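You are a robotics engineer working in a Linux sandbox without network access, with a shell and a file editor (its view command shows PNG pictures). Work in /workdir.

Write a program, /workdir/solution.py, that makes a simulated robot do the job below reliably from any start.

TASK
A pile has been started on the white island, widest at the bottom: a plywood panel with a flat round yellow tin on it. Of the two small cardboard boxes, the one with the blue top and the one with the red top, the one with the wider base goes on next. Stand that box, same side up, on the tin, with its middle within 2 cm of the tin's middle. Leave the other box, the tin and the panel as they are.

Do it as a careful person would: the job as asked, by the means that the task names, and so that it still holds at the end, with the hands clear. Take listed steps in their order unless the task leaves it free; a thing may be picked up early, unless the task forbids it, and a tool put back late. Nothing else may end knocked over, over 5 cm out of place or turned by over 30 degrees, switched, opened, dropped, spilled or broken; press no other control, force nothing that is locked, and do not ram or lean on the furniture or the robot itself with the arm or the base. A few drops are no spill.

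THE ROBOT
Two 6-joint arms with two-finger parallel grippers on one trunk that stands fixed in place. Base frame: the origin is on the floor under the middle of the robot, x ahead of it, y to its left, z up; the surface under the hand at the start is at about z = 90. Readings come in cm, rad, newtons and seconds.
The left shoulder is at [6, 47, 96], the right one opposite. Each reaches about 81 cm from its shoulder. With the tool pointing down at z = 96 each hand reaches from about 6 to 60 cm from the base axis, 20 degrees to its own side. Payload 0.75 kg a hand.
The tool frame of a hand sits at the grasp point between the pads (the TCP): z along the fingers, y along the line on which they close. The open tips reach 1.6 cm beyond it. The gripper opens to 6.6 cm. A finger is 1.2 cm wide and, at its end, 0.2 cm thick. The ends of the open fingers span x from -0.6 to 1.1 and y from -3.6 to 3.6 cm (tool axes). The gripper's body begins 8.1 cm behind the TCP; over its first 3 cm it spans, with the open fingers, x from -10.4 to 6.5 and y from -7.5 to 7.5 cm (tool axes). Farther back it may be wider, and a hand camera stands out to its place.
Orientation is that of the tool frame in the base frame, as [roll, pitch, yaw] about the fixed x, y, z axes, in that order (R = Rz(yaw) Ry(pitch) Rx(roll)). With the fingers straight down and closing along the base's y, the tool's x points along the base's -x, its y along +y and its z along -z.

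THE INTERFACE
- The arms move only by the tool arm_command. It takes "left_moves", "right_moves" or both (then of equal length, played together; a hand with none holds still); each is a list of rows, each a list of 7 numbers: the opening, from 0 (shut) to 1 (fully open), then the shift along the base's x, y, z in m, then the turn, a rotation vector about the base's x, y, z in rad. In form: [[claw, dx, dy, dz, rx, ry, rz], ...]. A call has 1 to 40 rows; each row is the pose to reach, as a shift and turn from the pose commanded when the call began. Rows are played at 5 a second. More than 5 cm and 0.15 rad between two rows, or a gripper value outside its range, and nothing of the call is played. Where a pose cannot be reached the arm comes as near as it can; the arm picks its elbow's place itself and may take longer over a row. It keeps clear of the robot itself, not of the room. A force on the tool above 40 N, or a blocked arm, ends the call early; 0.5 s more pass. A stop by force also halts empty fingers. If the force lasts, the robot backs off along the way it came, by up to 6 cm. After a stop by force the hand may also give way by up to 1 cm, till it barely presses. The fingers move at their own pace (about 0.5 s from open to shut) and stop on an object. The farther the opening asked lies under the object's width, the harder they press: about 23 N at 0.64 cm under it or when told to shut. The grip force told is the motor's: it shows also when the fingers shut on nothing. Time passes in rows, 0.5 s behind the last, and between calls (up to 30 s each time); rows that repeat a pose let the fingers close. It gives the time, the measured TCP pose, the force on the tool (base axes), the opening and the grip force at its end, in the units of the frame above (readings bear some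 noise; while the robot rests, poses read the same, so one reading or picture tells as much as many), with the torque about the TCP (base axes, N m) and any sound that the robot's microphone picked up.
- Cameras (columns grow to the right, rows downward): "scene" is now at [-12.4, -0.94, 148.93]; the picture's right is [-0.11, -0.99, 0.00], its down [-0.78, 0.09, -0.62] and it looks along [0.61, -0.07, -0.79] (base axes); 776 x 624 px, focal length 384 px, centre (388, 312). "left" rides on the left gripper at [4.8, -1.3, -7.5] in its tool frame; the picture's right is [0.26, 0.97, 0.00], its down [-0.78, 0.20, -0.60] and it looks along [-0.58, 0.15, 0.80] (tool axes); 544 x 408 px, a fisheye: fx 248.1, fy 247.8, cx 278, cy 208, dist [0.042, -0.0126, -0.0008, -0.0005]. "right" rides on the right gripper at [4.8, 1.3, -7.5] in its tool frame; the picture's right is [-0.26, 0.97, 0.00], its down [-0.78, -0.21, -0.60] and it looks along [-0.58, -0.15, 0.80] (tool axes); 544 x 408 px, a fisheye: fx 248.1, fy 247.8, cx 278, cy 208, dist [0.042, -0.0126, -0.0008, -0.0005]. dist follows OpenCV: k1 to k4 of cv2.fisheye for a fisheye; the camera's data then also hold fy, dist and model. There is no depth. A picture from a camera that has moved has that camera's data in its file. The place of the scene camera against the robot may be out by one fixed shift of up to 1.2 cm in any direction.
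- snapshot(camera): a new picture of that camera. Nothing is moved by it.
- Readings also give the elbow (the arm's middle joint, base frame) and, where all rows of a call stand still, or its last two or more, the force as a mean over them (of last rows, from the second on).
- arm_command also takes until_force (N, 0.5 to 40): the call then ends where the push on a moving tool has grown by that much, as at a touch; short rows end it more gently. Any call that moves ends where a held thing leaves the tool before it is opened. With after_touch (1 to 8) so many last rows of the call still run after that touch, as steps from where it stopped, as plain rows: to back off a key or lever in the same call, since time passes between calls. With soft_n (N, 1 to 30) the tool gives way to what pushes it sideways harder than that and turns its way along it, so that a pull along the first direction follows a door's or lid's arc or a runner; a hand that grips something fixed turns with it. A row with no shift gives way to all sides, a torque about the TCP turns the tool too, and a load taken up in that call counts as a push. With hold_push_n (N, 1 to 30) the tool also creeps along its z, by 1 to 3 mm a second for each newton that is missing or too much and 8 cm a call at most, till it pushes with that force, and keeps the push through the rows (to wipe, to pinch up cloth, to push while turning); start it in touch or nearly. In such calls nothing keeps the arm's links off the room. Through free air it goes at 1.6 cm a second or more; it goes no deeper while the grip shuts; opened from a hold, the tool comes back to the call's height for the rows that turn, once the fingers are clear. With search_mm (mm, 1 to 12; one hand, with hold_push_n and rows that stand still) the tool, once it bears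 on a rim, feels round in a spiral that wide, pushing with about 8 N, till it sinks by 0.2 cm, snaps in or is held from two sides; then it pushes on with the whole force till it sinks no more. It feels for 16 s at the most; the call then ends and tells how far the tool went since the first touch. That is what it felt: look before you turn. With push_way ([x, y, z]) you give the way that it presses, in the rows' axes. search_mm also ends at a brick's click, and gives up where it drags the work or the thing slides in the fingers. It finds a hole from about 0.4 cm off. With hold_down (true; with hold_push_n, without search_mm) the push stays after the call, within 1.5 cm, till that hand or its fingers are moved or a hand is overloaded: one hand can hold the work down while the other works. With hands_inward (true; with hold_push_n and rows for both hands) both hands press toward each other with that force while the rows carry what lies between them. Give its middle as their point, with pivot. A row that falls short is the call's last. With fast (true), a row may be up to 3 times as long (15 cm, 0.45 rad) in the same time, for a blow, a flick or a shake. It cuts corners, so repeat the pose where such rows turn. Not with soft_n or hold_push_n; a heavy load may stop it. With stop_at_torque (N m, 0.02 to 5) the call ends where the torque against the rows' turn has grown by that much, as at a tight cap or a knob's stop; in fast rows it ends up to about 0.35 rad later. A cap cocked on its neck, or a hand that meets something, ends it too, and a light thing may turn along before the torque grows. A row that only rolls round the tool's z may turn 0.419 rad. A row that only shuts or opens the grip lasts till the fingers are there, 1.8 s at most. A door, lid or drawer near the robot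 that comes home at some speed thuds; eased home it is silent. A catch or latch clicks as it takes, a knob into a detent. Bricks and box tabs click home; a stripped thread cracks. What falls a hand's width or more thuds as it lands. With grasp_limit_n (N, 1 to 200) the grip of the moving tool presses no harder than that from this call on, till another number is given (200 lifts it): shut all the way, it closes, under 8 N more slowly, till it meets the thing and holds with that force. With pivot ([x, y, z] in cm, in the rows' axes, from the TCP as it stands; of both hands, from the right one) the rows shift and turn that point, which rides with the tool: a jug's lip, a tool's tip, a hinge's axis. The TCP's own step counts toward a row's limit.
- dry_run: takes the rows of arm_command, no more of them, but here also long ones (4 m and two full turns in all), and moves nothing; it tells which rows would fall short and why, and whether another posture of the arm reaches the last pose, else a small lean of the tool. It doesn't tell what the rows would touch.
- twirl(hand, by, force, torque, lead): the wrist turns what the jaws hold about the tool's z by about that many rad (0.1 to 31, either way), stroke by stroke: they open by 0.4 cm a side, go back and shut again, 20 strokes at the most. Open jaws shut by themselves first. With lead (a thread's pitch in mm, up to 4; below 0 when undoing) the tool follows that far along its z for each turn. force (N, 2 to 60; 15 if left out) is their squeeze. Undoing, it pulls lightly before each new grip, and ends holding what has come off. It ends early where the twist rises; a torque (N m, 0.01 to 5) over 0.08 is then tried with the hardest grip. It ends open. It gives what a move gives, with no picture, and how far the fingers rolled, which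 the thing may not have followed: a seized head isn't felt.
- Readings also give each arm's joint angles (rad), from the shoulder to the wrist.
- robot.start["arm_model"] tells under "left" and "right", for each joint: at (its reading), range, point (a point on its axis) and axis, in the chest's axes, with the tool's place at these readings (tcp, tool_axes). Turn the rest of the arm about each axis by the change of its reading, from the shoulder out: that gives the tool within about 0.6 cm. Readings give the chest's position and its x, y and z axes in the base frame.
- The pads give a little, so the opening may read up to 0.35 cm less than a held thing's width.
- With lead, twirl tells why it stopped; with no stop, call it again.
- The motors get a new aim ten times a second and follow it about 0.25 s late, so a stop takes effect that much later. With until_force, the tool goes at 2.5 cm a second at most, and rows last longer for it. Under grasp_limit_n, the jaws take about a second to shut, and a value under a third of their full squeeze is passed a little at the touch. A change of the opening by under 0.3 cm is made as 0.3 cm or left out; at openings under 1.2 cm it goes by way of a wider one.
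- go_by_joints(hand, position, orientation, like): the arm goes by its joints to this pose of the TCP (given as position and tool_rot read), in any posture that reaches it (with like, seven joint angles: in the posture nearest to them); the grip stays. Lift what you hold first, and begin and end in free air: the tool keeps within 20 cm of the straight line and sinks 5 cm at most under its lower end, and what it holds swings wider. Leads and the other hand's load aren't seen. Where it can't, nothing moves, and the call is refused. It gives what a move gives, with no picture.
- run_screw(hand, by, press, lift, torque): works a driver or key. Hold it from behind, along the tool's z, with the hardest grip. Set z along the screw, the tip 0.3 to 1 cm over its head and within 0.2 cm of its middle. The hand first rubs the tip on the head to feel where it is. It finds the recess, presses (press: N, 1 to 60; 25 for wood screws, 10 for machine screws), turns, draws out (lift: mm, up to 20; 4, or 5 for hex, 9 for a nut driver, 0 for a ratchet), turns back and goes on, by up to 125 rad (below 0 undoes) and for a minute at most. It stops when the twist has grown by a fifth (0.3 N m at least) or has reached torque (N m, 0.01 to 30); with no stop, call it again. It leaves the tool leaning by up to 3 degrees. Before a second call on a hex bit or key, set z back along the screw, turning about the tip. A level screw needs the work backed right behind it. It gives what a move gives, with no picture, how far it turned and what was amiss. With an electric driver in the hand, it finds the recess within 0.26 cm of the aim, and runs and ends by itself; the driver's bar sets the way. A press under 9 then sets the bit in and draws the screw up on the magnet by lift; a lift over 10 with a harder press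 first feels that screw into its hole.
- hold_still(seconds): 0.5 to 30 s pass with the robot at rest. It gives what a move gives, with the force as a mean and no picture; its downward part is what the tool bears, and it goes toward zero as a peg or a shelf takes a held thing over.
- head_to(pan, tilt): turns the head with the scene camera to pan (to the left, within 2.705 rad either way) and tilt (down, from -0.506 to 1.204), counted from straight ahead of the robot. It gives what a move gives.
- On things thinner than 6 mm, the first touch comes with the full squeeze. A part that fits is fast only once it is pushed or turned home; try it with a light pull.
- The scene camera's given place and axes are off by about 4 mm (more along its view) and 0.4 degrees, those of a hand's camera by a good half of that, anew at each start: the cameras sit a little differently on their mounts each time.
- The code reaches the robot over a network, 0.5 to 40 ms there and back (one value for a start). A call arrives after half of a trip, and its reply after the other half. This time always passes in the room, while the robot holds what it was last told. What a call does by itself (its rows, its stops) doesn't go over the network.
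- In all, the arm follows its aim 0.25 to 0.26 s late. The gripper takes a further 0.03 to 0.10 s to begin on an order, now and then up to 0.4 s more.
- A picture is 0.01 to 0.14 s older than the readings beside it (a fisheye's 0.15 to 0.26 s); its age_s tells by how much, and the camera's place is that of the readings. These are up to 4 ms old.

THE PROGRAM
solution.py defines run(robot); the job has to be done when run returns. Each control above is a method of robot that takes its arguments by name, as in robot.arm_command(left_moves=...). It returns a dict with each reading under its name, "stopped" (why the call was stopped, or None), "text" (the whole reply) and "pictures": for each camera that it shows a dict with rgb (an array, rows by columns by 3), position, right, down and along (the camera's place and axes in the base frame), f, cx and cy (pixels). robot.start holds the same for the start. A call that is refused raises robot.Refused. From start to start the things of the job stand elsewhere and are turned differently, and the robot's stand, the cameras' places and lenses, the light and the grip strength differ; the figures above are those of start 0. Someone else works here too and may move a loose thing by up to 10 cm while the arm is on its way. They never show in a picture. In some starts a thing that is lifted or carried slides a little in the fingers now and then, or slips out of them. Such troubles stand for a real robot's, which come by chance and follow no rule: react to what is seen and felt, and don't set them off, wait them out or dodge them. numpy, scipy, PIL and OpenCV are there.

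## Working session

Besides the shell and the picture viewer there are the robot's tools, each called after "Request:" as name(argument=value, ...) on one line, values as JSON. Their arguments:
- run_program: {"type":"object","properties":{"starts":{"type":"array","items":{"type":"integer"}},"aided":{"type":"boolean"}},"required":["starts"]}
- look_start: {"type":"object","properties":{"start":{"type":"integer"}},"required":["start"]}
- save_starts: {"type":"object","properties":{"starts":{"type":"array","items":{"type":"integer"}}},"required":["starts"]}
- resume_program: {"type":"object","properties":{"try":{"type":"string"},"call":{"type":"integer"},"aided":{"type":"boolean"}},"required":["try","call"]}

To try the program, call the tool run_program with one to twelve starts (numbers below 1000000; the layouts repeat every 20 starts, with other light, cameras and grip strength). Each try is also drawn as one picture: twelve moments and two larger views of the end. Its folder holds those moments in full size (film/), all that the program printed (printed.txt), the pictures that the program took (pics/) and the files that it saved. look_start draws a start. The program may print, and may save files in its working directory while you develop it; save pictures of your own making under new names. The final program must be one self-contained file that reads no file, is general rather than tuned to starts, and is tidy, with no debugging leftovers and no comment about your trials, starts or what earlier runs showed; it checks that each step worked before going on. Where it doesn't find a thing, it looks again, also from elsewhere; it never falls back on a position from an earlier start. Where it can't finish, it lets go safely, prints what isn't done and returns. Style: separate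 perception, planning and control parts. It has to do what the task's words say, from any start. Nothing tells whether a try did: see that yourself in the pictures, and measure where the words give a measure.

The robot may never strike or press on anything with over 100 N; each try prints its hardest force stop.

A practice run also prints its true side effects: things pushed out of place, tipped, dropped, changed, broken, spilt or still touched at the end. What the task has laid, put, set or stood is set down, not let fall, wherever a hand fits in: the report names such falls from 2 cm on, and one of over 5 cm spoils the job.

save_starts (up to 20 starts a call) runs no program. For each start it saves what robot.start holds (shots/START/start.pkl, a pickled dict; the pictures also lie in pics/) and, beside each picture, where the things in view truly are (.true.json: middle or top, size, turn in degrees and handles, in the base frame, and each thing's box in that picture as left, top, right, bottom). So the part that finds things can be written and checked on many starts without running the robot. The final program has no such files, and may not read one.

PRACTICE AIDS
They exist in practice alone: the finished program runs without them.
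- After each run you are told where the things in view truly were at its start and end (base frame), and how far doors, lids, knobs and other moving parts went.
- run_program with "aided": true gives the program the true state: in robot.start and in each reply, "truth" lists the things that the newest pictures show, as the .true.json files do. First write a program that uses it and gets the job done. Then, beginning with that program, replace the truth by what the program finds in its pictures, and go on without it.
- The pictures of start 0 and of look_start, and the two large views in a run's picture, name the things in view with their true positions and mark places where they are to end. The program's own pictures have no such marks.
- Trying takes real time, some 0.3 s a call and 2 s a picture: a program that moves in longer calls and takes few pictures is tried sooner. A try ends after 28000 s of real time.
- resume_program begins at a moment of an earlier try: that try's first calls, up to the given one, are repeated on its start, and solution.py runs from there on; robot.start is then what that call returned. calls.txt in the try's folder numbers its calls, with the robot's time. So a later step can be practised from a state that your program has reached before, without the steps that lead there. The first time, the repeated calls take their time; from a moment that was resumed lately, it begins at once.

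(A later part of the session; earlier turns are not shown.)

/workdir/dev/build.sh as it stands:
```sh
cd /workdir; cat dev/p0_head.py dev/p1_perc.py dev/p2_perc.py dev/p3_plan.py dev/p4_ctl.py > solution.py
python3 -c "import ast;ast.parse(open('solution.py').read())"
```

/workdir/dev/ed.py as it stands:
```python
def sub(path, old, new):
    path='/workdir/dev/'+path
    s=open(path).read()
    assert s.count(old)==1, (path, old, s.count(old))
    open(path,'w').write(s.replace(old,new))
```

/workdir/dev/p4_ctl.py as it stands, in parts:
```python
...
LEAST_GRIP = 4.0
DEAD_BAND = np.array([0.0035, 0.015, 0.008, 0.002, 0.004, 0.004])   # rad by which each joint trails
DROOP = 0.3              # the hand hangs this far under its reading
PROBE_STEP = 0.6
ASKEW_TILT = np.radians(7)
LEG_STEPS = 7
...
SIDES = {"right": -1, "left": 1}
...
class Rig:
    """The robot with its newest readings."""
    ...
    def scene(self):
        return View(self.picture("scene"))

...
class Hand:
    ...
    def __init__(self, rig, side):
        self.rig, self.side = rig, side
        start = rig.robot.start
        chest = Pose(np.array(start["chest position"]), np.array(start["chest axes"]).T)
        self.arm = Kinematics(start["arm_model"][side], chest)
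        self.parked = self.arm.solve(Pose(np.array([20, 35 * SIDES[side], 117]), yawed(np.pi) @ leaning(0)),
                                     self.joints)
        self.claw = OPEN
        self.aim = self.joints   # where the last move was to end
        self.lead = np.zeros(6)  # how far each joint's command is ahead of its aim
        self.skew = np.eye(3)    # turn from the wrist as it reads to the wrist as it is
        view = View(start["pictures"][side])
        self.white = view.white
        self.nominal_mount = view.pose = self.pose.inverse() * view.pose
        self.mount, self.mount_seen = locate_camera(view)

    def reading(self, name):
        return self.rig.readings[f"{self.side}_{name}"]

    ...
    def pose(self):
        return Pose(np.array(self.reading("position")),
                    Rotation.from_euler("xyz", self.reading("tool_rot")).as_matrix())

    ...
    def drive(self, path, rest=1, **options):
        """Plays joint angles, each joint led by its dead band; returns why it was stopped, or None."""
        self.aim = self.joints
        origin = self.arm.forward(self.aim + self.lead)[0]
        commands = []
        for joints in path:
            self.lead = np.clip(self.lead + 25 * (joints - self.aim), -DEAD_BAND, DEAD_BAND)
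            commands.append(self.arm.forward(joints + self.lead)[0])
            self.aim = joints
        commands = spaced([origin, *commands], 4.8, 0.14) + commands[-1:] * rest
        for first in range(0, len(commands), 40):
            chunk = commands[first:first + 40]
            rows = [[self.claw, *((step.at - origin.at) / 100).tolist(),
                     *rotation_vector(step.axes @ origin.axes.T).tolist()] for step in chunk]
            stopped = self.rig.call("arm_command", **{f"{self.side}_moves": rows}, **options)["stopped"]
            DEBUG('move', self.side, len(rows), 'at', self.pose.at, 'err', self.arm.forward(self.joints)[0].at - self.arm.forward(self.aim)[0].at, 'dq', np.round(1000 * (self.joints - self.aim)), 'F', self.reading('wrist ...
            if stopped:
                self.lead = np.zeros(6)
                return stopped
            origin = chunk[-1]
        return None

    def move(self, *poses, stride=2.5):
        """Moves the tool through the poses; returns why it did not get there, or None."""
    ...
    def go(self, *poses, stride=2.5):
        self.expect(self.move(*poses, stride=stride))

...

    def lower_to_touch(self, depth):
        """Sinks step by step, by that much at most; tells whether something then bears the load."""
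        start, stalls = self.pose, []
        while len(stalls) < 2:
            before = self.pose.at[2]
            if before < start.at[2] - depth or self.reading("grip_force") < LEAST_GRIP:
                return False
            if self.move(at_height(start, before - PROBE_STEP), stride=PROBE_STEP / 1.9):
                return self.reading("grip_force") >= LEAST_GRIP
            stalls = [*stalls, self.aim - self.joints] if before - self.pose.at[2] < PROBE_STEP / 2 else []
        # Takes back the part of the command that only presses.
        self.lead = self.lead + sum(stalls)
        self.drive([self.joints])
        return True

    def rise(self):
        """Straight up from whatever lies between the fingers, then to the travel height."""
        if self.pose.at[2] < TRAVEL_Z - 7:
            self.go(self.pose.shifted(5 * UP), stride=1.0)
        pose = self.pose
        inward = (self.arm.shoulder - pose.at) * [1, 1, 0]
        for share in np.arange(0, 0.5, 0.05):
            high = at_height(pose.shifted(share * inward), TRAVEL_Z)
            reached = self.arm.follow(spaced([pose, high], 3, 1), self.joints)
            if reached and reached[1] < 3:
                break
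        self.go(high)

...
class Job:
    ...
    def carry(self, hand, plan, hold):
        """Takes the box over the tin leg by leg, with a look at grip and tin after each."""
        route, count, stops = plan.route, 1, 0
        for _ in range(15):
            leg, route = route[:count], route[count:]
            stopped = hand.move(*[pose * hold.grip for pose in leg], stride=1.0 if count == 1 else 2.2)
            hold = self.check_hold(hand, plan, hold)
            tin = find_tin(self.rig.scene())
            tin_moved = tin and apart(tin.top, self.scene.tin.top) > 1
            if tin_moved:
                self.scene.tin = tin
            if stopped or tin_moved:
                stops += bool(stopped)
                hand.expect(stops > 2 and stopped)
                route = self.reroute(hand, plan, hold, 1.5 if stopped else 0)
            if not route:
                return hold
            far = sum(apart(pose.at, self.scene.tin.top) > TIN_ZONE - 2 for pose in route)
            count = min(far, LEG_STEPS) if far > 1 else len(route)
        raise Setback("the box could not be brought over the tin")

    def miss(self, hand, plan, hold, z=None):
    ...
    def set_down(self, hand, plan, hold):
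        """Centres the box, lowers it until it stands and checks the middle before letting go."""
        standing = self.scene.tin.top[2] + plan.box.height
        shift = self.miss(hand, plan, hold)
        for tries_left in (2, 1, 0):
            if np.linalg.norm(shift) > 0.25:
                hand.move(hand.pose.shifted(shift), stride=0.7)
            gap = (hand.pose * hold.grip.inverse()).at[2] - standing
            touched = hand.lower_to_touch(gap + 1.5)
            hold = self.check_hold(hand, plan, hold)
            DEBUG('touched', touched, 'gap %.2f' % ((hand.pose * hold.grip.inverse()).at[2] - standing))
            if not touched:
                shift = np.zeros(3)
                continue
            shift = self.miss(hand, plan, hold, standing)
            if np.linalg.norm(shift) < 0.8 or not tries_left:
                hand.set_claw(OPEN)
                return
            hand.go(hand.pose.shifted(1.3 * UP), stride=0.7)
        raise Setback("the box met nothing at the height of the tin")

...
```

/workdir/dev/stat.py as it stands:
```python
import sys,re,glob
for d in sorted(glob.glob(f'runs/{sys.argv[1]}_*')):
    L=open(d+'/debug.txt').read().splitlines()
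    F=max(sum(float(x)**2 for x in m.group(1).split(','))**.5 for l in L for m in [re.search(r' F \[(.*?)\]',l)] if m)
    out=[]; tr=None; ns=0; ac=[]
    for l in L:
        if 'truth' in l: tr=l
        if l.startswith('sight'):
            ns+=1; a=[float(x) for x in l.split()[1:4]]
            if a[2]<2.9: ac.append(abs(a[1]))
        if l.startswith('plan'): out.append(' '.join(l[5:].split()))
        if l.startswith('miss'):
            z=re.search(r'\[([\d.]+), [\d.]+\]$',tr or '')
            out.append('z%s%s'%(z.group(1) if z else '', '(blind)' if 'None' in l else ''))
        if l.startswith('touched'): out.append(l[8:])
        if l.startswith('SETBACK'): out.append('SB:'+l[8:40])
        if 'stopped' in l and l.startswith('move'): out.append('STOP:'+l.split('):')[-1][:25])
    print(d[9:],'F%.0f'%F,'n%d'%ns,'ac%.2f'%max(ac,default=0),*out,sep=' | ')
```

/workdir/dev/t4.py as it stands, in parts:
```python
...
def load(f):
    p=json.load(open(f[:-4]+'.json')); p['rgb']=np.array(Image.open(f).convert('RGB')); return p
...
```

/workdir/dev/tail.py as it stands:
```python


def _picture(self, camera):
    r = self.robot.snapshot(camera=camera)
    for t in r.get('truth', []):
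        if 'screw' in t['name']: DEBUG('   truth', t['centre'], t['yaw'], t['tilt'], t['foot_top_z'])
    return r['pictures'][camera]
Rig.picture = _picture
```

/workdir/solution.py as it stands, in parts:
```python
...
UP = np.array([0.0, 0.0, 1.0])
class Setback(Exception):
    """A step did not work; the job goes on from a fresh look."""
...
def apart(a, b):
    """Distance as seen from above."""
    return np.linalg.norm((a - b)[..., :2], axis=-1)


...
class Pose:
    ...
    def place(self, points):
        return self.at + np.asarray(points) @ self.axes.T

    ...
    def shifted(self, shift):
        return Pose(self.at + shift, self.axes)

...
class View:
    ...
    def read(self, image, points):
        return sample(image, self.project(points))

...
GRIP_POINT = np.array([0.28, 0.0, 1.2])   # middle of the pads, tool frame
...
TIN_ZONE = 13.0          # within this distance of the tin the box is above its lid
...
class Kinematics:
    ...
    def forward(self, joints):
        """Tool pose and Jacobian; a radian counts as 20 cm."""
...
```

```bash
cd /workdir/dev && python3 - <<'EOF'
from ed import sub
sub('p4_ctl.py','''DEAD_BAND = np.array([0.0035, 0.015, 0.008, 0.002, 0.004, 0.004])   # rad by which each joint trails
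''','''SEAT_FORCE = 4.0
# Friction lets each joint trail its command by this many rad, the shoulder more per cm of reach.
DEAD_BAND = np.array([0.003, 0.003, 0.007, 0.003, 0.004, 0.003])
DEAD_BAND_PER_REACH = np.array([0, 0.00033, 0, 0, 0, 0])
''')
sub('p4_ctl.py','PROBE_STEP = 0.6\n','')
sub('p4_ctl.py','''        self.aim = self.joints   # where the last move was to end
        self.lead = np.zeros(6)  # how far each joint's command is ahead of its aim
''','''        self.lead = np.zeros(6)  # how far each joint's command is ahead of the joint
''')
sub('p4_ctl.py','''        self.aim = self.joints
        origin = self.arm.forward(self.aim + self.lead)[0]
        commands = []
        for joints in path:
            self.lead = np.clip(self.lead + 25 * (joints - self.aim), -DEAD_BAND, DEAD_BAND)
            commands.append(self.arm.forward(joints + self.lead)[0])
            self.aim = joints
''','''        origin = self.arm.forward(self.joints + self.lead)[0]
        commands = []
        for last, joints in zip([self.joints, *path], path):
            band = DEAD_BAND + DEAD_BAND_PER_REACH * apart(self.arm.forward(joints)[0].at, self.arm.shoulder)
            self.lead = np.clip(self.lead + 25 * (joints - last), -band, band)
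            commands.append(self.arm.forward(joints + self.lead)[0])
''')
sub('p4_ctl.py','forward(self.aim)[0].at','forward(joints)[0].at')
sub('p4_ctl.py','(self.joints - self.aim)','(self.joints - joints)')
s=open('p4_ctl.py').read()
a=s.index('    def lower_to_touch'); b=s.index('    def rise(self)')
s=s[:a]+'''    def lower_to_touch(self, depth):
        """Creeps down by about that much at most; tells whether something then bears the load."""
        floor = self.pose.at[2] - depth
        self.move(self.pose.shifted(-0.5 * UP), stride=0.3)
        self.lead = np.zeros(6)
        while self.pose.at[2] > floor and self.reading("grip_force") >= LEAST_GRIP:
            before = self.pose.at[2]
            self.drive([self.joints], rest=8, hold_push_n=SEAT_FORCE, push_way=[0, 0, -1])
            if before - self.pose.at[2] < 0.25:
                return True
        return False

    def lift(self, height):
        """Straight up, and on if friction has swallowed part of the way."""
        target = self.pose.shifted(height * UP)
        for _ in range(2):
            if self.pose.at[2] < target.at[2] - 0.6:
                self.go(target, stride=1.0)

'''+s[b:]
s=s.replace('''            self.go(self.pose.shifted(5 * UP), stride=1.0)
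''','''            self.lift(5)
''')
s=s.replace('hand.go(hand.pose.shifted(1.3 * UP), stride=0.7)','hand.lift(2)')
open('p4_ctl.py','w').write(s)
EOF
cd .. && sh dev/build.sh && cat dev/tail.py >> solution.py
```

```text
(no output)
```

Request:
run_program(starts=[29,23,32,33,34,35,36,37,38,39], aided=true)

```text
start 29: the program ran to its end; ended at 68 s after 56 calls; force stops 0; side effects: none; picture: runs/010_start29/film.png
truly, at the start (base frame, cm): 16 mm screw box middle [18.2, -7.9, 92.5], turned -45.0 degrees; wax tin middle [24.7, 15.6, 92.2], turned -135.0 degrees; moisture meter switch middle [33.1, 28.9, 94.1], turned to 0.0 degrees (shut 0.0, open 90.0); plywood back middle [24.7, 15.6, 90.6], turned -43.0 degrees; staple gun lever middle [45.9, -14.0, 103.0], turned to -0.0 degrees (shut 0.0, open 22.0); moisture meter middle [35.9, 26.4, 91.4], turned -132.0 degrees; plywood cleat middle [37.8, 3.2, 90.9], turned -138.0 degrees; staple gun middle [44.9, -13.1, 95.5], turned -132.0 degrees; cover cap box middle [5.7, 7.1, 94.2], turned -135.0 degrees; clamp carton middle [51.1, 38.8, 95.5], turned -60.0 degrees; cordless drill middle [72.1, 7.0, 99.6], turned 41.0 degrees; drill trigger middle [72.8, 6.2, 101.8], slid to -0.0 (shut 0.0, open 1.2)
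truly, at the end (base frame, cm): 16 mm screw box middle [24.4, 15.2, 95.6], turned -91.0 degrees; wax tin middle [24.7, 15.6, 92.2], turned -135.0 degrees; moisture meter switch middle [33.1, 28.9, 94.1], turned to 0.0 degrees (shut 0.0, open 90.0); moisture meter middle [35.9, 26.4, 91.4], turned -132.0 degrees; plywood back middle [24.7, 15.6, 90.6], turned -43.0 degrees; staple gun lever middle [45.9, -14.0, 103.0], turned to -0.0 degrees (shut 0.0, open 22.0); clamp carton middle [51.1, 38.8, 95.5], turned -60.0 degrees; cover cap box middle [5.7, 7.1, 94.2], turned -135.0 degrees; staple gun middle [44.9, -13.1, 95.5], turned -132.0 degrees
truly, parts that move: moisture meter switch turns from 0 (shut) to 90 (open) degrees: 0 at the start, 0 to 0 on the way, 0 at the end; staple gun lever turns from 0 (shut) to 22 (open) degrees: -0 at the start, -0 to -0 on the way, -0 at the end; drill trigger slides from 0 (shut) to 12 (open) mm: -0 at the start, -0 to -0 on the way, -0 at the end
The blue box has the wider base: 8.4 x 6.0 cm against 7.1 x 4.5 cm.
Setback: the box is not where it was seen.
Done: the box stands on the tin, 0.6 cm from its middle.

start 23: the program ran to its end; ended at 69 s after 58 calls; force stops 0; side effects: none; picture: runs/010_start23/film.png
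truly, at the start (base frame, cm): 16 mm screw box middle [6.9, -12.1, 92.5], turned -45.0 degrees; wax tin middle [28.3, 12.0, 92.2], turned -135.0 degrees; moisture meter switch middle [36.7, 25.3, 94.1], turned to 0.0 degrees (shut 0.0, open 90.0); plywood back middle [28.3, 12.0, 90.6], turned -43.0 degrees; moisture meter middle [39.4, 22.8, 91.4], turned -132.0 degrees; staple gun lever middle [49.4, -17.5, 103.0], turned to -0.0 degrees (shut 0.0, open 22.0); staple gun middle [48.4, -16.6, 95.5], turned -132.0 degrees; plywood cleat middle [41.4, -0.3, 90.9], turned -138.0 degrees; cover cap box middle [9.2, 3.5, 94.2], turned -135.0 degrees; clamp carton middle [54.6, 35.3, 95.5], turned -60.0 degrees
truly, at the end (base frame, cm): 16 mm screw box middle [28.5, 12.3, 95.6], turned -90.0 degrees; wax tin middle [28.3, 12.0, 92.2], turned -135.0 degrees; moisture meter switch middle [36.7, 25.3, 94.1], turned to 0.0 degrees (shut 0.0, open 90.0); moisture meter middle [39.4, 22.8, 91.4], turned -132.0 degrees; plywood back middle [28.3, 12.0, 90.6], turned -43.0 degrees; staple gun lever middle [49.4, -17.5, 103.0], turned to -0.0 degrees (shut 0.0, open 22.0); cover cap box middle [9.2, 3.5, 94.2], turned -135.0 degrees; staple gun middle [48.4, -16.6, 95.5], turned -132.0 degrees; clamp carton middle [54.6, 35.3, 95.5], turned -60.0 degrees
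truly, parts that move: moisture meter switch turns from 0 (shut) to 90 (open) degrees: 0 at the start, 0 to 0 on the way, 0 at the end; staple gun lever turns from 0 (shut) to 22 (open) degrees: -0 at the start, -0 to -0 on the way, -0 at the end
The blue box has the wider base: 8.6 x 6.1 cm against 7.2 x 4.6 cm.
Setback: the box is not where it was seen.
Done: the box stands on the tin, 0.3 cm from its middle.

start 32: the program ran to its end; ended at 51 s after 45 calls; force stops 0; side effects: none; picture: runs/010_start32/film.png
truly, at the start (base frame, cm): 16 mm screw box middle [19.7, -18.7, 92.5], turned -45.0 degrees; wax tin middle [24.7, 8.5, 92.2], turned -135.0 degrees; staple gun lever middle [45.9, -21.0, 103.0], turned to -0.0 degrees (shut 0.0, open 22.0); plywood back middle [24.7, 8.5, 90.6], turned -43.0 degrees; staple gun middle [44.9, -20.1, 95.5], turned -132.0 degrees; moisture meter switch middle [33.1, 21.8, 94.1], turned to 0.0 degrees (shut 0.0, open 90.0); plywood cleat middle [37.8, -3.9, 90.9], turned -138.0 degrees; moisture meter middle [35.9, 19.3, 91.4], turned -132.0 degrees; cover cap box middle [5.7, 0.0, 94.2], turned -135.0 degrees; clamp carton middle [51.1, 31.8, 95.5], turned -60.0 degrees; oak rail middle [64.0, -39.2, 90.9], turned -47.0 degrees; cordless drill middle [72.1, 0.0, 99.6], turned 41.0 degrees
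truly, at the end (base frame, cm): 16 mm screw box middle [24.9, 8.7, 95.6], turned -89.0 degrees; wax tin middle [24.7, 8.5, 92.2], turned -135.0 degrees; moisture meter switch middle [33.1, 21.8, 94.1], turned to 0.0 degrees (shut 0.0, open 90.0); staple gun lever middle [45.9, -21.0, 103.0], turned to -0.0 degrees (shut 0.0, open 22.0); moisture meter middle [35.9, 19.3, 91.4], turned -132.0 degrees; staple gun middle [44.9, -20.1, 95.5], turned -132.0 degrees; plywood back middle [24.7, 8.5, 90.6], turned -43.0 degrees; clamp carton middle [51.1, 31.8, 95.5], turned -60.0 degrees; cover cap box middle [5.7, 0.0, 94.2], turned -135.0 degrees; plywood cleat middle [37.8, -3.9, 90.9], turned -138.0 degrees
truly, parts that move: staple gun lever turns from 0 (shut) to 22 (open) degrees: -0 at the start, -0 to -0 on the way, -0 at the end; moisture meter switch turns from 0 (shut) to 90 (open) degrees: 0 at the start, 0 to 0 on the way, 0 at the end
The blue box has the wider base: 8.5 x 6.1 cm against 7.0 x 4.6 cm.
Done: the box stands on the tin, 0.2 cm from its middle.

start 33: the program ran to its end; ended at 56 s after 47 calls; force stops 0; side effects: none; picture: runs/010_start33/film.png
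truly, at the start (base frame, cm): 16 mm screw box middle [33.4, -19.4, 92.5], turned -45.0 degrees; wax tin middle [31.8, 8.5, 92.2], turned -135.0 degrees; plywood back middle [31.8, 8.5, 90.6], turned -43.0 degrees; staple gun lever middle [52.9, -21.0, 103.0], turned to -0.0 degrees (shut 0.0, open 22.0); cover cap box middle [12.7, 0.0, 94.2], turned -135.0 degrees; moisture meter switch middle [40.2, 21.8, 94.1], turned to 0.0 degrees (shut 0.0, open 90.0); staple gun middle [51.9, -20.1, 95.5], turned -132.0 degrees; moisture meter middle [43.0, 19.3, 91.4], turned -132.0 degrees; plywood cleat middle [44.9, -3.9, 90.9], turned -138.0 degrees; clamp carton middle [58.1, 31.8, 95.5], turned -60.0 degrees
truly, at the end (base frame, cm): 16 mm screw box middle [32.3, 8.8, 95.6], turned -87.0 degrees; wax tin middle [31.8, 8.5, 92.2], turned -135.0 degrees; moisture meter switch middle [40.2, 21.8, 94.1], turned to 0.0 degrees (shut 0.0, open 90.0); moisture meter middle [43.0, 19.3, 91.4], turned -132.0 degrees; staple gun lever middle [52.9, -21.0, 103.0], turned to -0.0 degrees (shut 0.0, open 22.0); plywood back middle [31.8, 8.5, 90.6], turned -43.0 degrees; staple gun middle [51.9, -20.1, 95.5], turned -132.0 degrees; cover cap box middle [12.7, 0.0, 94.2], turned -135.0 degrees; clamp carton middle [58.1, 31.8, 95.5], turned -60.0 degrees
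truly, parts that move: staple gun lever turns from 0 (shut) to 22 (open) degrees: -0 at the start, -0 to -0 on the way, -0 at the end; moisture meter switch turns from 0 (shut) to 90 (open) degrees: 0 at the start, 0 to 0 on the way, 0 at the end
The blue box has the wider base: 8.4 x 6.0 cm against 7.0 x 4.5 cm.
The box slid 0.5 cm in the fingers.
The box slid 0.5 cm in the fingers.
Done: the box stands on the tin, 0.5 cm from its middle.

start 34: the program ran to its end; ended at 71 s after 54 calls; force stops 0; side effects: none; picture: runs/010_start34/film.png
truly, at the start (base frame, cm): 16 mm screw box middle [27.5, -17.6, 92.5], turned -45.0 degrees; wax tin middle [24.7, 8.5, 92.2], turned -135.0 degrees; staple gun lever middle [45.9, -21.0, 103.0], turned to -0.0 degrees (shut 0.0, open 22.0); plywood back middle [24.7, 8.5, 90.6], turned -43.0 degrees; staple gun middle [44.9, -20.1, 95.5], turned -132.0 degrees; moisture meter switch middle [33.1, 21.8, 94.1], turned to 0.0 degrees (shut 0.0, open 90.0); moisture meter middle [35.9, 19.3, 91.4], turned -132.0 degrees; plywood cleat middle [37.8, -3.9, 90.9], turned -138.0 degrees; cover cap box middle [5.7, 0.0, 94.2], turned -135.0 degrees; clamp carton middle [51.1, 31.8, 95.5], turned -60.0 degrees; oak rail middle [64.0, -39.2, 90.9], turned -47.0 degrees
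truly, at the end (base frame, cm): 16 mm screw box middle [24.9, 8.8, 95.6], turned -91.0 degrees; wax tin middle [24.8, 8.5, 92.2], turned -135.0 degrees; moisture meter switch middle [33.1, 21.8, 94.1], turned to 0.0 degrees (shut 0.0, open 90.0); staple gun lever middle [45.9, -21.0, 103.0], turned to -0.0 degrees (shut 0.0, open 22.0); moisture meter middle [35.9, 19.3, 91.4], turned -132.0 degrees; staple gun middle [44.9, -20.1, 95.5], turned -132.0 degrees; plywood back middle [24.7, 8.5, 90.6], turned -43.0 degrees; clamp carton middle [51.1, 31.8, 95.5], turned -60.0 degrees; cover cap box middle [5.7, 0.0, 94.2], turned -135.0 degrees
truly, parts that move: staple gun lever turns from 0 (shut) to 22 (open) degrees: -0 at the start, -0 to -0 on the way, -0 at the end; moisture meter switch turns from 0 (shut) to 90 (open) degrees: 0 at the start, 0 to 0 on the way, 0 at the end
The blue box has the wider base: 8.4 x 6.0 cm against 7.0 x 4.5 cm.
Setback: the box is not where it was seen.
Done: the box stands on the tin, 0.4 cm from its middle.

start 35: the program ran to its end; ended at 50 s after 42 calls; force stops 0; side effects: none; picture: runs/010_start35/film.png
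truly, at the start (base frame, cm): 16 mm screw box middle [18.5, -11.8, 92.5], turned -45.0 degrees; wax tin middle [31.8, 8.5, 92.2], turned -135.0 degrees; plywood back middle [31.8, 8.5, 90.6], turned -43.0 degrees; moisture meter switch middle [40.2, 21.8, 94.1], turned to 0.0 degrees (shut 0.0, open 90.0); cover cap box middle [12.7, 0.0, 94.2], turned -135.0 degrees; moisture meter middle [43.0, 19.3, 91.4], turned -132.0 degrees; plywood cleat middle [44.9, -3.9, 90.9], turned -138.0 degrees; staple gun lever middle [52.9, -21.0, 103.0], turned to -0.0 degrees (shut 0.0, open 22.0); staple gun middle [51.9, -20.1, 95.5], turned -132.0 degrees; clamp carton middle [58.1, 31.8, 95.5], turned -60.0 degrees
truly, at the end (base frame, cm): 16 mm screw box middle [31.1, 8.5, 95.6], turned -90.0 degrees; wax tin middle [31.8, 8.5, 92.2], turned -135.0 degrees; moisture meter switch middle [40.2, 21.8, 94.1], turned to 0.0 degrees (shut 0.0, open 90.0); moisture meter middle [43.0, 19.3, 91.4], turned -132.0 degrees; staple gun lever middle [52.9, -21.0, 103.0], turned to -0.0 degrees (shut 0.0, open 22.0); plywood back middle [31.8, 8.5, 90.6], turned -43.0 degrees; staple gun middle [51.9, -20.1, 95.5], turned -132.0 degrees; cover cap box middle [12.7, 0.0, 94.2], turned -135.0 degrees
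truly, parts that move: moisture meter switch turns from 0 (shut) to 90 (open) degrees: 0 at the start, 0 to 0 on the way, 0 at the end; staple gun lever turns from 0 (shut) to 22 (open) degrees: -0 at the start, -0 to -0 on the way, -0 at the end
The blue box has the wider base: 8.3 x 5.9 cm against 7.0 x 4.5 cm.
The box slid 0.6 cm in the fingers.
Done: the box stands on the tin, 0.8 cm from its middle.

start 36: the program ran to its end; ended at 68 s after 57 calls; force stops 0; side effects: none; picture: runs/010_start36/film.png
truly, at the start (base frame, cm): 16 mm screw box middle [3.5, -12.1, 92.5], turned -45.0 degrees; wax tin middle [24.7, 8.5, 92.2], turned -135.0 degrees; plywood back middle [24.7, 8.5, 90.6], turned -43.0 degrees; moisture meter switch middle [33.1, 21.8, 94.1], turned to 0.0 degrees (shut 0.0, open 90.0); staple gun lever middle [45.9, -21.0, 103.0], turned to -0.0 degrees (shut 0.0, open 22.0); plywood cleat middle [37.8, -3.9, 90.9], turned -138.0 degrees; staple gun middle [44.9, -20.1, 95.5], turned -132.0 degrees; moisture meter middle [35.9, 19.3, 91.4], turned -132.0 degrees; cover cap box middle [5.7, 0.0, 94.2], turned -135.0 degrees; clamp carton middle [51.1, 31.8, 95.5], turned -60.0 degrees
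truly, at the end (base frame, cm): 16 mm screw box middle [24.4, 8.6, 95.6], turned -88.0 degrees; wax tin middle [24.7, 8.5, 92.2], turned -135.0 degrees; moisture meter switch middle [33.1, 21.8, 94.1], turned to 0.0 degrees (shut 0.0, open 90.0); staple gun lever middle [45.9, -21.0, 103.0], turned to -0.0 degrees (shut 0.0, open 22.0); moisture meter middle [35.9, 19.3, 91.4], turned -132.0 degrees; staple gun middle [44.9, -20.1, 95.5], turned -132.0 degrees; plywood back middle [24.7, 8.5, 90.6], turned -43.0 degrees; clamp carton middle [51.1, 31.8, 95.5], turned -60.0 degrees; cover cap box middle [5.7, 0.0, 94.2], turned -135.0 degrees
truly, parts that move: moisture meter switch turns from 0 (shut) to 90 (open) degrees: 0 at the start, 0 to 0 on the way, 0 at the end; staple gun lever turns from 0 (shut) to 22 (open) degrees: -0 at the start, -0 to -0 on the way, -0 at the end
The blue box has the wider base: 8.6 x 6.1 cm against 7.1 x 4.6 cm.
Setback: the box is not where it was seen.
The box slid 0.7 cm in the fingers.
Done: the box stands on the tin, 0.4 cm from its middle.

start 37: the program ran to its end; ended at 51 s after 43 calls; force stops 0; side effects: none; picture: runs/010_start37/film.png
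truly, at the start (base frame, cm): 16 mm screw box middle [27.2, -6.8, 92.5], turned -45.0 degrees; wax tin middle [31.8, 8.5, 92.2], turned -135.0 degrees; plywood back middle [31.8, 8.5, 90.6], turned -43.0 degrees; moisture meter switch middle [40.2, 21.8, 94.1], turned to 0.0 degrees (shut 0.0, open 90.0); cover cap box middle [12.7, 0.0, 94.2], turned -135.0 degrees; moisture meter middle [43.0, 19.3, 91.4], turned -132.0 degrees; plywood cleat middle [44.9, -3.9, 90.9], turned -138.0 degrees; staple gun lever middle [52.9, -21.0, 103.0], turned to -0.0 degrees (shut 0.0, open 22.0); staple gun middle [51.9, -20.1, 95.5], turned -132.0 degrees; clamp carton middle [58.1, 31.8, 95.5], turned -60.0 degrees
truly, at the end (base frame, cm): 16 mm screw box middle [31.2, 8.4, 95.6], turned -89.0 degrees; wax tin middle [31.8, 8.5, 92.2], turned -135.0 degrees; moisture meter switch middle [40.2, 21.8, 94.1], turned to 0.0 degrees (shut 0.0, open 90.0); moisture meter middle [43.0, 19.3, 91.4], turned -132.0 degrees; staple gun lever middle [52.9, -21.0, 103.0], turned to -0.0 degrees (shut 0.0, open 22.0); plywood back middle [31.8, 8.5, 90.6], turned -43.0 degrees; staple gun middle [51.9, -20.1, 95.5], turned -132.0 degrees; cover cap box middle [12.7, 0.0, 94.2], turned -135.0 degrees
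truly, parts that move: moisture meter switch turns from 0 (shut) to 90 (open) degrees: 0 at the start, 0 to 0 on the way, 0 at the end; staple gun lever turns from 0 (shut) to 22 (open) degrees: -0 at the start, -0 to -0 on the way, -0 at the end
The blue box has the wider base: 8.6 x 6.1 cm against 7.1 x 4.6 cm.
The box slid 2.7 cm in the fingers.
Done: the box stands on the tin, 0.6 cm from its middle.

start 38: the program ran to its end; ended at 64 s after 54 calls; force stops 0; side effects: none; picture: runs/010_start38/film.png
truly, at the start (base frame, cm): 16 mm screw box middle [21.9, -12.2, 92.5], turned -45.0 degrees; wax tin middle [24.7, 8.5, 92.2], turned -135.0 degrees; staple gun lever middle [45.9, -21.0, 103.0], turned to -0.0 degrees (shut 0.0, open 22.0); plywood back middle [24.7, 8.5, 90.6], turned -43.0 degrees; staple gun middle [44.9, -20.1, 95.5], turned -132.0 degrees; moisture meter switch middle [33.1, 21.8, 94.1], turned to 0.0 degrees (shut 0.0, open 90.0); moisture meter middle [35.9, 19.3, 91.4], turned -132.0 degrees; plywood cleat middle [37.8, -3.9, 90.9], turned -138.0 degrees; cover cap box middle [5.7, 0.0, 94.2], turned -135.0 degrees; clamp carton middle [51.1, 31.8, 95.5], turned -60.0 degrees; oak rail middle [64.0, -39.2, 90.9], turned -47.0 degrees; cordless drill middle [72.1, 0.0, 99.6], turned 41.0 degrees; drill trigger middle [72.8, -0.9, 101.8], slid to -0.0 (shut 0.0, open 1.2)
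truly, at the end (base frame, cm): 16 mm screw box middle [24.7, 8.4, 95.6], turned -84.0 degrees; wax tin middle [24.7, 8.5, 92.2], turned -135.0 degrees; moisture meter switch middle [33.1, 21.8, 94.1], turned to 0.0 degrees (shut 0.0, open 90.0); staple gun lever middle [45.9, -21.0, 103.0], turned to -0.0 degrees (shut 0.0, open 22.0); moisture meter middle [35.9, 19.3, 91.4], turned -132.0 degrees; staple gun middle [44.9, -20.1, 95.5], turned -132.0 degrees; plywood back middle [24.7, 8.5, 90.6], turned -43.0 degrees; clamp carton middle [51.1, 31.8, 95.5], turned -60.0 degrees; cover cap box middle [5.7, 0.0, 94.2], turned -135.0 degrees
truly, parts that move: staple gun lever turns from 0 (shut) to 22 (open) degrees: -0 at the start, -0 to -0 on the way, -0 at the end; moisture meter switch turns from 0 (shut) to 90 (open) degrees: 0 at the start, 0 to 0 on the way, 0 at the end; drill trigger slides from 0 (shut) to 12 (open) mm: -0 at the start, -0 to -0 on the way, -0 at the end
The blue box has the wider base: 8.6 x 6.1 cm against 7.0 x 4.6 cm.
Setback: the box is not where it was seen.
Done: the box stands on the tin, 0.1 cm from its middle.

start 39: the program ran to its end; ended at 69 s after 57 calls; force stops 0; side effects: none; picture: runs/010_start39/film.png
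truly, at the start (base frame, cm): 16 mm screw box middle [12.9, -13.2, 92.5], turned -45.0 degrees; wax tin middle [28.3, 12.0, 92.2], turned -135.0 degrees; plywood back middle [28.3, 12.0, 90.6], turned -43.0 degrees; staple gun lever middle [49.4, -17.5, 103.0], turned to -0.0 degrees (shut 0.0, open 22.0); staple gun middle [48.4, -16.6, 95.5], turned -132.0 degrees; moisture meter switch middle [36.7, 25.3, 94.1], turned to 0.0 degrees (shut 0.0, open 90.0); cover cap box middle [9.2, 3.5, 94.2], turned -135.0 degrees; plywood cleat middle [41.4, -0.4, 90.9], turned -138.0 degrees; moisture meter middle [39.4, 22.8, 91.4], turned -132.0 degrees; clamp carton middle [54.6, 35.3, 95.5], turned -60.0 degrees
truly, at the end (base frame, cm): 16 mm screw box middle [28.8, 12.2, 95.6], turned -92.0 degrees; wax tin middle [28.3, 12.1, 92.2], turned -135.0 degrees; moisture meter switch middle [36.7, 25.3, 94.1], turned to 0.0 degrees (shut 0.0, open 90.0); moisture meter middle [39.4, 22.8, 91.4], turned -132.0 degrees; plywood back middle [28.3, 12.0, 90.6], turned -43.0 degrees; staple gun lever middle [49.4, -17.5, 103.0], turned to -0.0 degrees (shut 0.0, open 22.0); cover cap box middle [9.2, 3.5, 94.2], turned -135.0 degrees; staple gun middle [48.4, -16.6, 95.5], turned -132.0 degrees; clamp carton middle [54.6, 35.3, 95.5], turned -60.0 degrees
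truly, parts that move: staple gun lever turns from 0 (shut) to 22 (open) degrees: -0 at the start, -0 to -0 on the way, -0 at the end; moisture meter switch turns from 0 (shut) to 90 (open) degrees: 0 at the start, 0 to 0 on the way, 0 at the end
The blue box has the wider base: 8.3 x 5.9 cm against 6.9 x 4.4 cm.
Setback: the hand's camera does not see the box where it should be.
Done: the box stands on the tin, 0.5 cm from its middle.
```

```bash
cd /workdir && python3 dev/stat.py 010
```

```text
start23 | F29 | n10 | ac0.07 | right [135.1 42. 90.1] cost 6.2 z 99.2 | SB:the box is not where it was seen | right [134.47 42. 89.47] cost 5.9 z 99.2 | z93.9 | True gap 0.74 | z93.1
start29 | F29 | n10 | ac0.13 | right [135.51 42. 90.51] cost 5.8 z 98.9 | SB:the box is not where it was seen | right [135.49 42. 90.49] cost 6.1 z 98.9 | z95.1 | True gap -0.76 | z93.0
start32 | F22 | n6 | ac0.20 | right [135.11 32. 90.11] cost 3.8 z 98.9 | z94.9 | True gap -0.05 | z93.1
start33 | F27 | n7 | ac0.09 | right [135.74 37. 90.74] cost 5.9 z 98.8 | z94.0 | True gap 0.30 | z93.1
start34 | F31 | n8 | ac0.04 | right [-44.98 26. 35.02] cost 10.0 z 98.7 | SB:the box is not where it was seen | right [136.05 26. 91.05] cost 5.9 z 98.7 | z94.3 | True gap 0.36 | z93.1
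start35 | F26 | n6 | ac0.11 | right [134.93 37. 89.93] cost 4.3 z 98.9 | z94.7 | True gap -0.58 | z93.1
start36 | F26 | n9 | ac0.12 | right [135.34 32. 90.34] cost 5.5 z 98.9 | SB:the box is not where it was seen | right [137.44 32. 92.44] cost 3.9 z 98.9 | z95.2 | True gap -0.35 | z93.1
start37 | F32 | n7 | ac0.17 | right [135.05 37. 90.05] cost 3.3 z 99.1 | z95.2 | True gap -0.61 | z93.1
start38 | F24 | n9 | ac0.06 | right [135.21 32. 90.21] cost 3.1 z 98.9 | SB:the box is not where it was seen | right [138.06 32. 93.06] cost 3.3 z 98.9 | z94.9 | True gap -0.03 | z93.1
start39 | F27 | n9 | ac0.08 | right [135.19 37. 90.19] cost 5.2 z 98.7 | SB:the hand's camera does not see t | right [133.41 37. 88.41] cost 4.6 z 98.7 | z94.1 | True gap 0.34 | z93.1
```

```bash
cd /workdir/dev && python3 - <<'EOF'
from ed import sub
sub('p4_ctl.py','''            if not route:
                return hold
            far = sum(apart(pose.at, self.scene.tin.top) > TIN_ZONE - 2 for pose in route)
''','''            if not route:
                return hold
            far = sum(apart(pose.at, self.scene.tin.top) > TIN_ZONE - 2 for pose in route)
            if far and -hold.grip.place(GRIP_POINT)[2] < LEAST_BITE:
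                raise Setback("the box hangs by its rim and is put down to be taken anew")
''')
sub('p4_ctl.py','SEAT_FORCE = 4.0\n','SEAT_FORCE = 4.0\nLEAST_BITE = 0.8         # of the pads\' middle under the top of the box\n')
EOF
cat > inject.py <<'EOF'


_call = Rig.call
_state = {}
def _inject(self, name, **a):
    if not _state:
        rng = np.random.default_rng(int(abs(sum(self.robot.start['right_joint angles'])) * 1000) + SEED)
        _state['D'] = rng.uniform(*DRANGE)
        _state['tin'] = np.array([t['centre'] for t in self.robot.start['truth'] if 'wax' in t['name']][0])
    for side in SIDES:
        rows = a.get(side + '_moves')
        if name == 'arm_command' and rows and rows[0][0] == 0 and 'done' not in _state and len(rows) > 3:
            here = np.array(self.readings[side + '_position'])
            for k, r in enumerate(rows):
                if apart(here + 100 * np.array(r[1:4]), _state['tin']) < _state['D']:
                    _state['done'] = 1
                    rows = rows[:k] + [[1.0, *r[1:]] for r in rows[k:k + 2]]
                    _call(self, name, **{side + '_moves': rows})
                    reply = _call(self, name, **{side + '_moves': [[1.0, 0, 0, 0, 0, 0, 0]] * 2 + [[0.0, 0, 0, 0, 0, 0, 0]] * 4})
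                    t = [t for t in self.robot.snapshot(camera='scene')['truth'] if 'screw' in t['name']]
                    print('INJECT D %.1f' % _state['D'], [(round(float(apart(np.array(k['centre']), _state['tin'])), 1), k['tilt'], k['foot_top_z']) for k in t])
                    return {**reply, 'stopped': 'injected'}
    return _call(self, name, **a)
Rig.call = _inject
EOF
cd .. && sh dev/build.sh && cat dev/tail.py dev/inject.py >> solution.py && printf 'SEED=0\nDRANGE=(2,9)\n' >> solution.py
```

```text
(no output)
```

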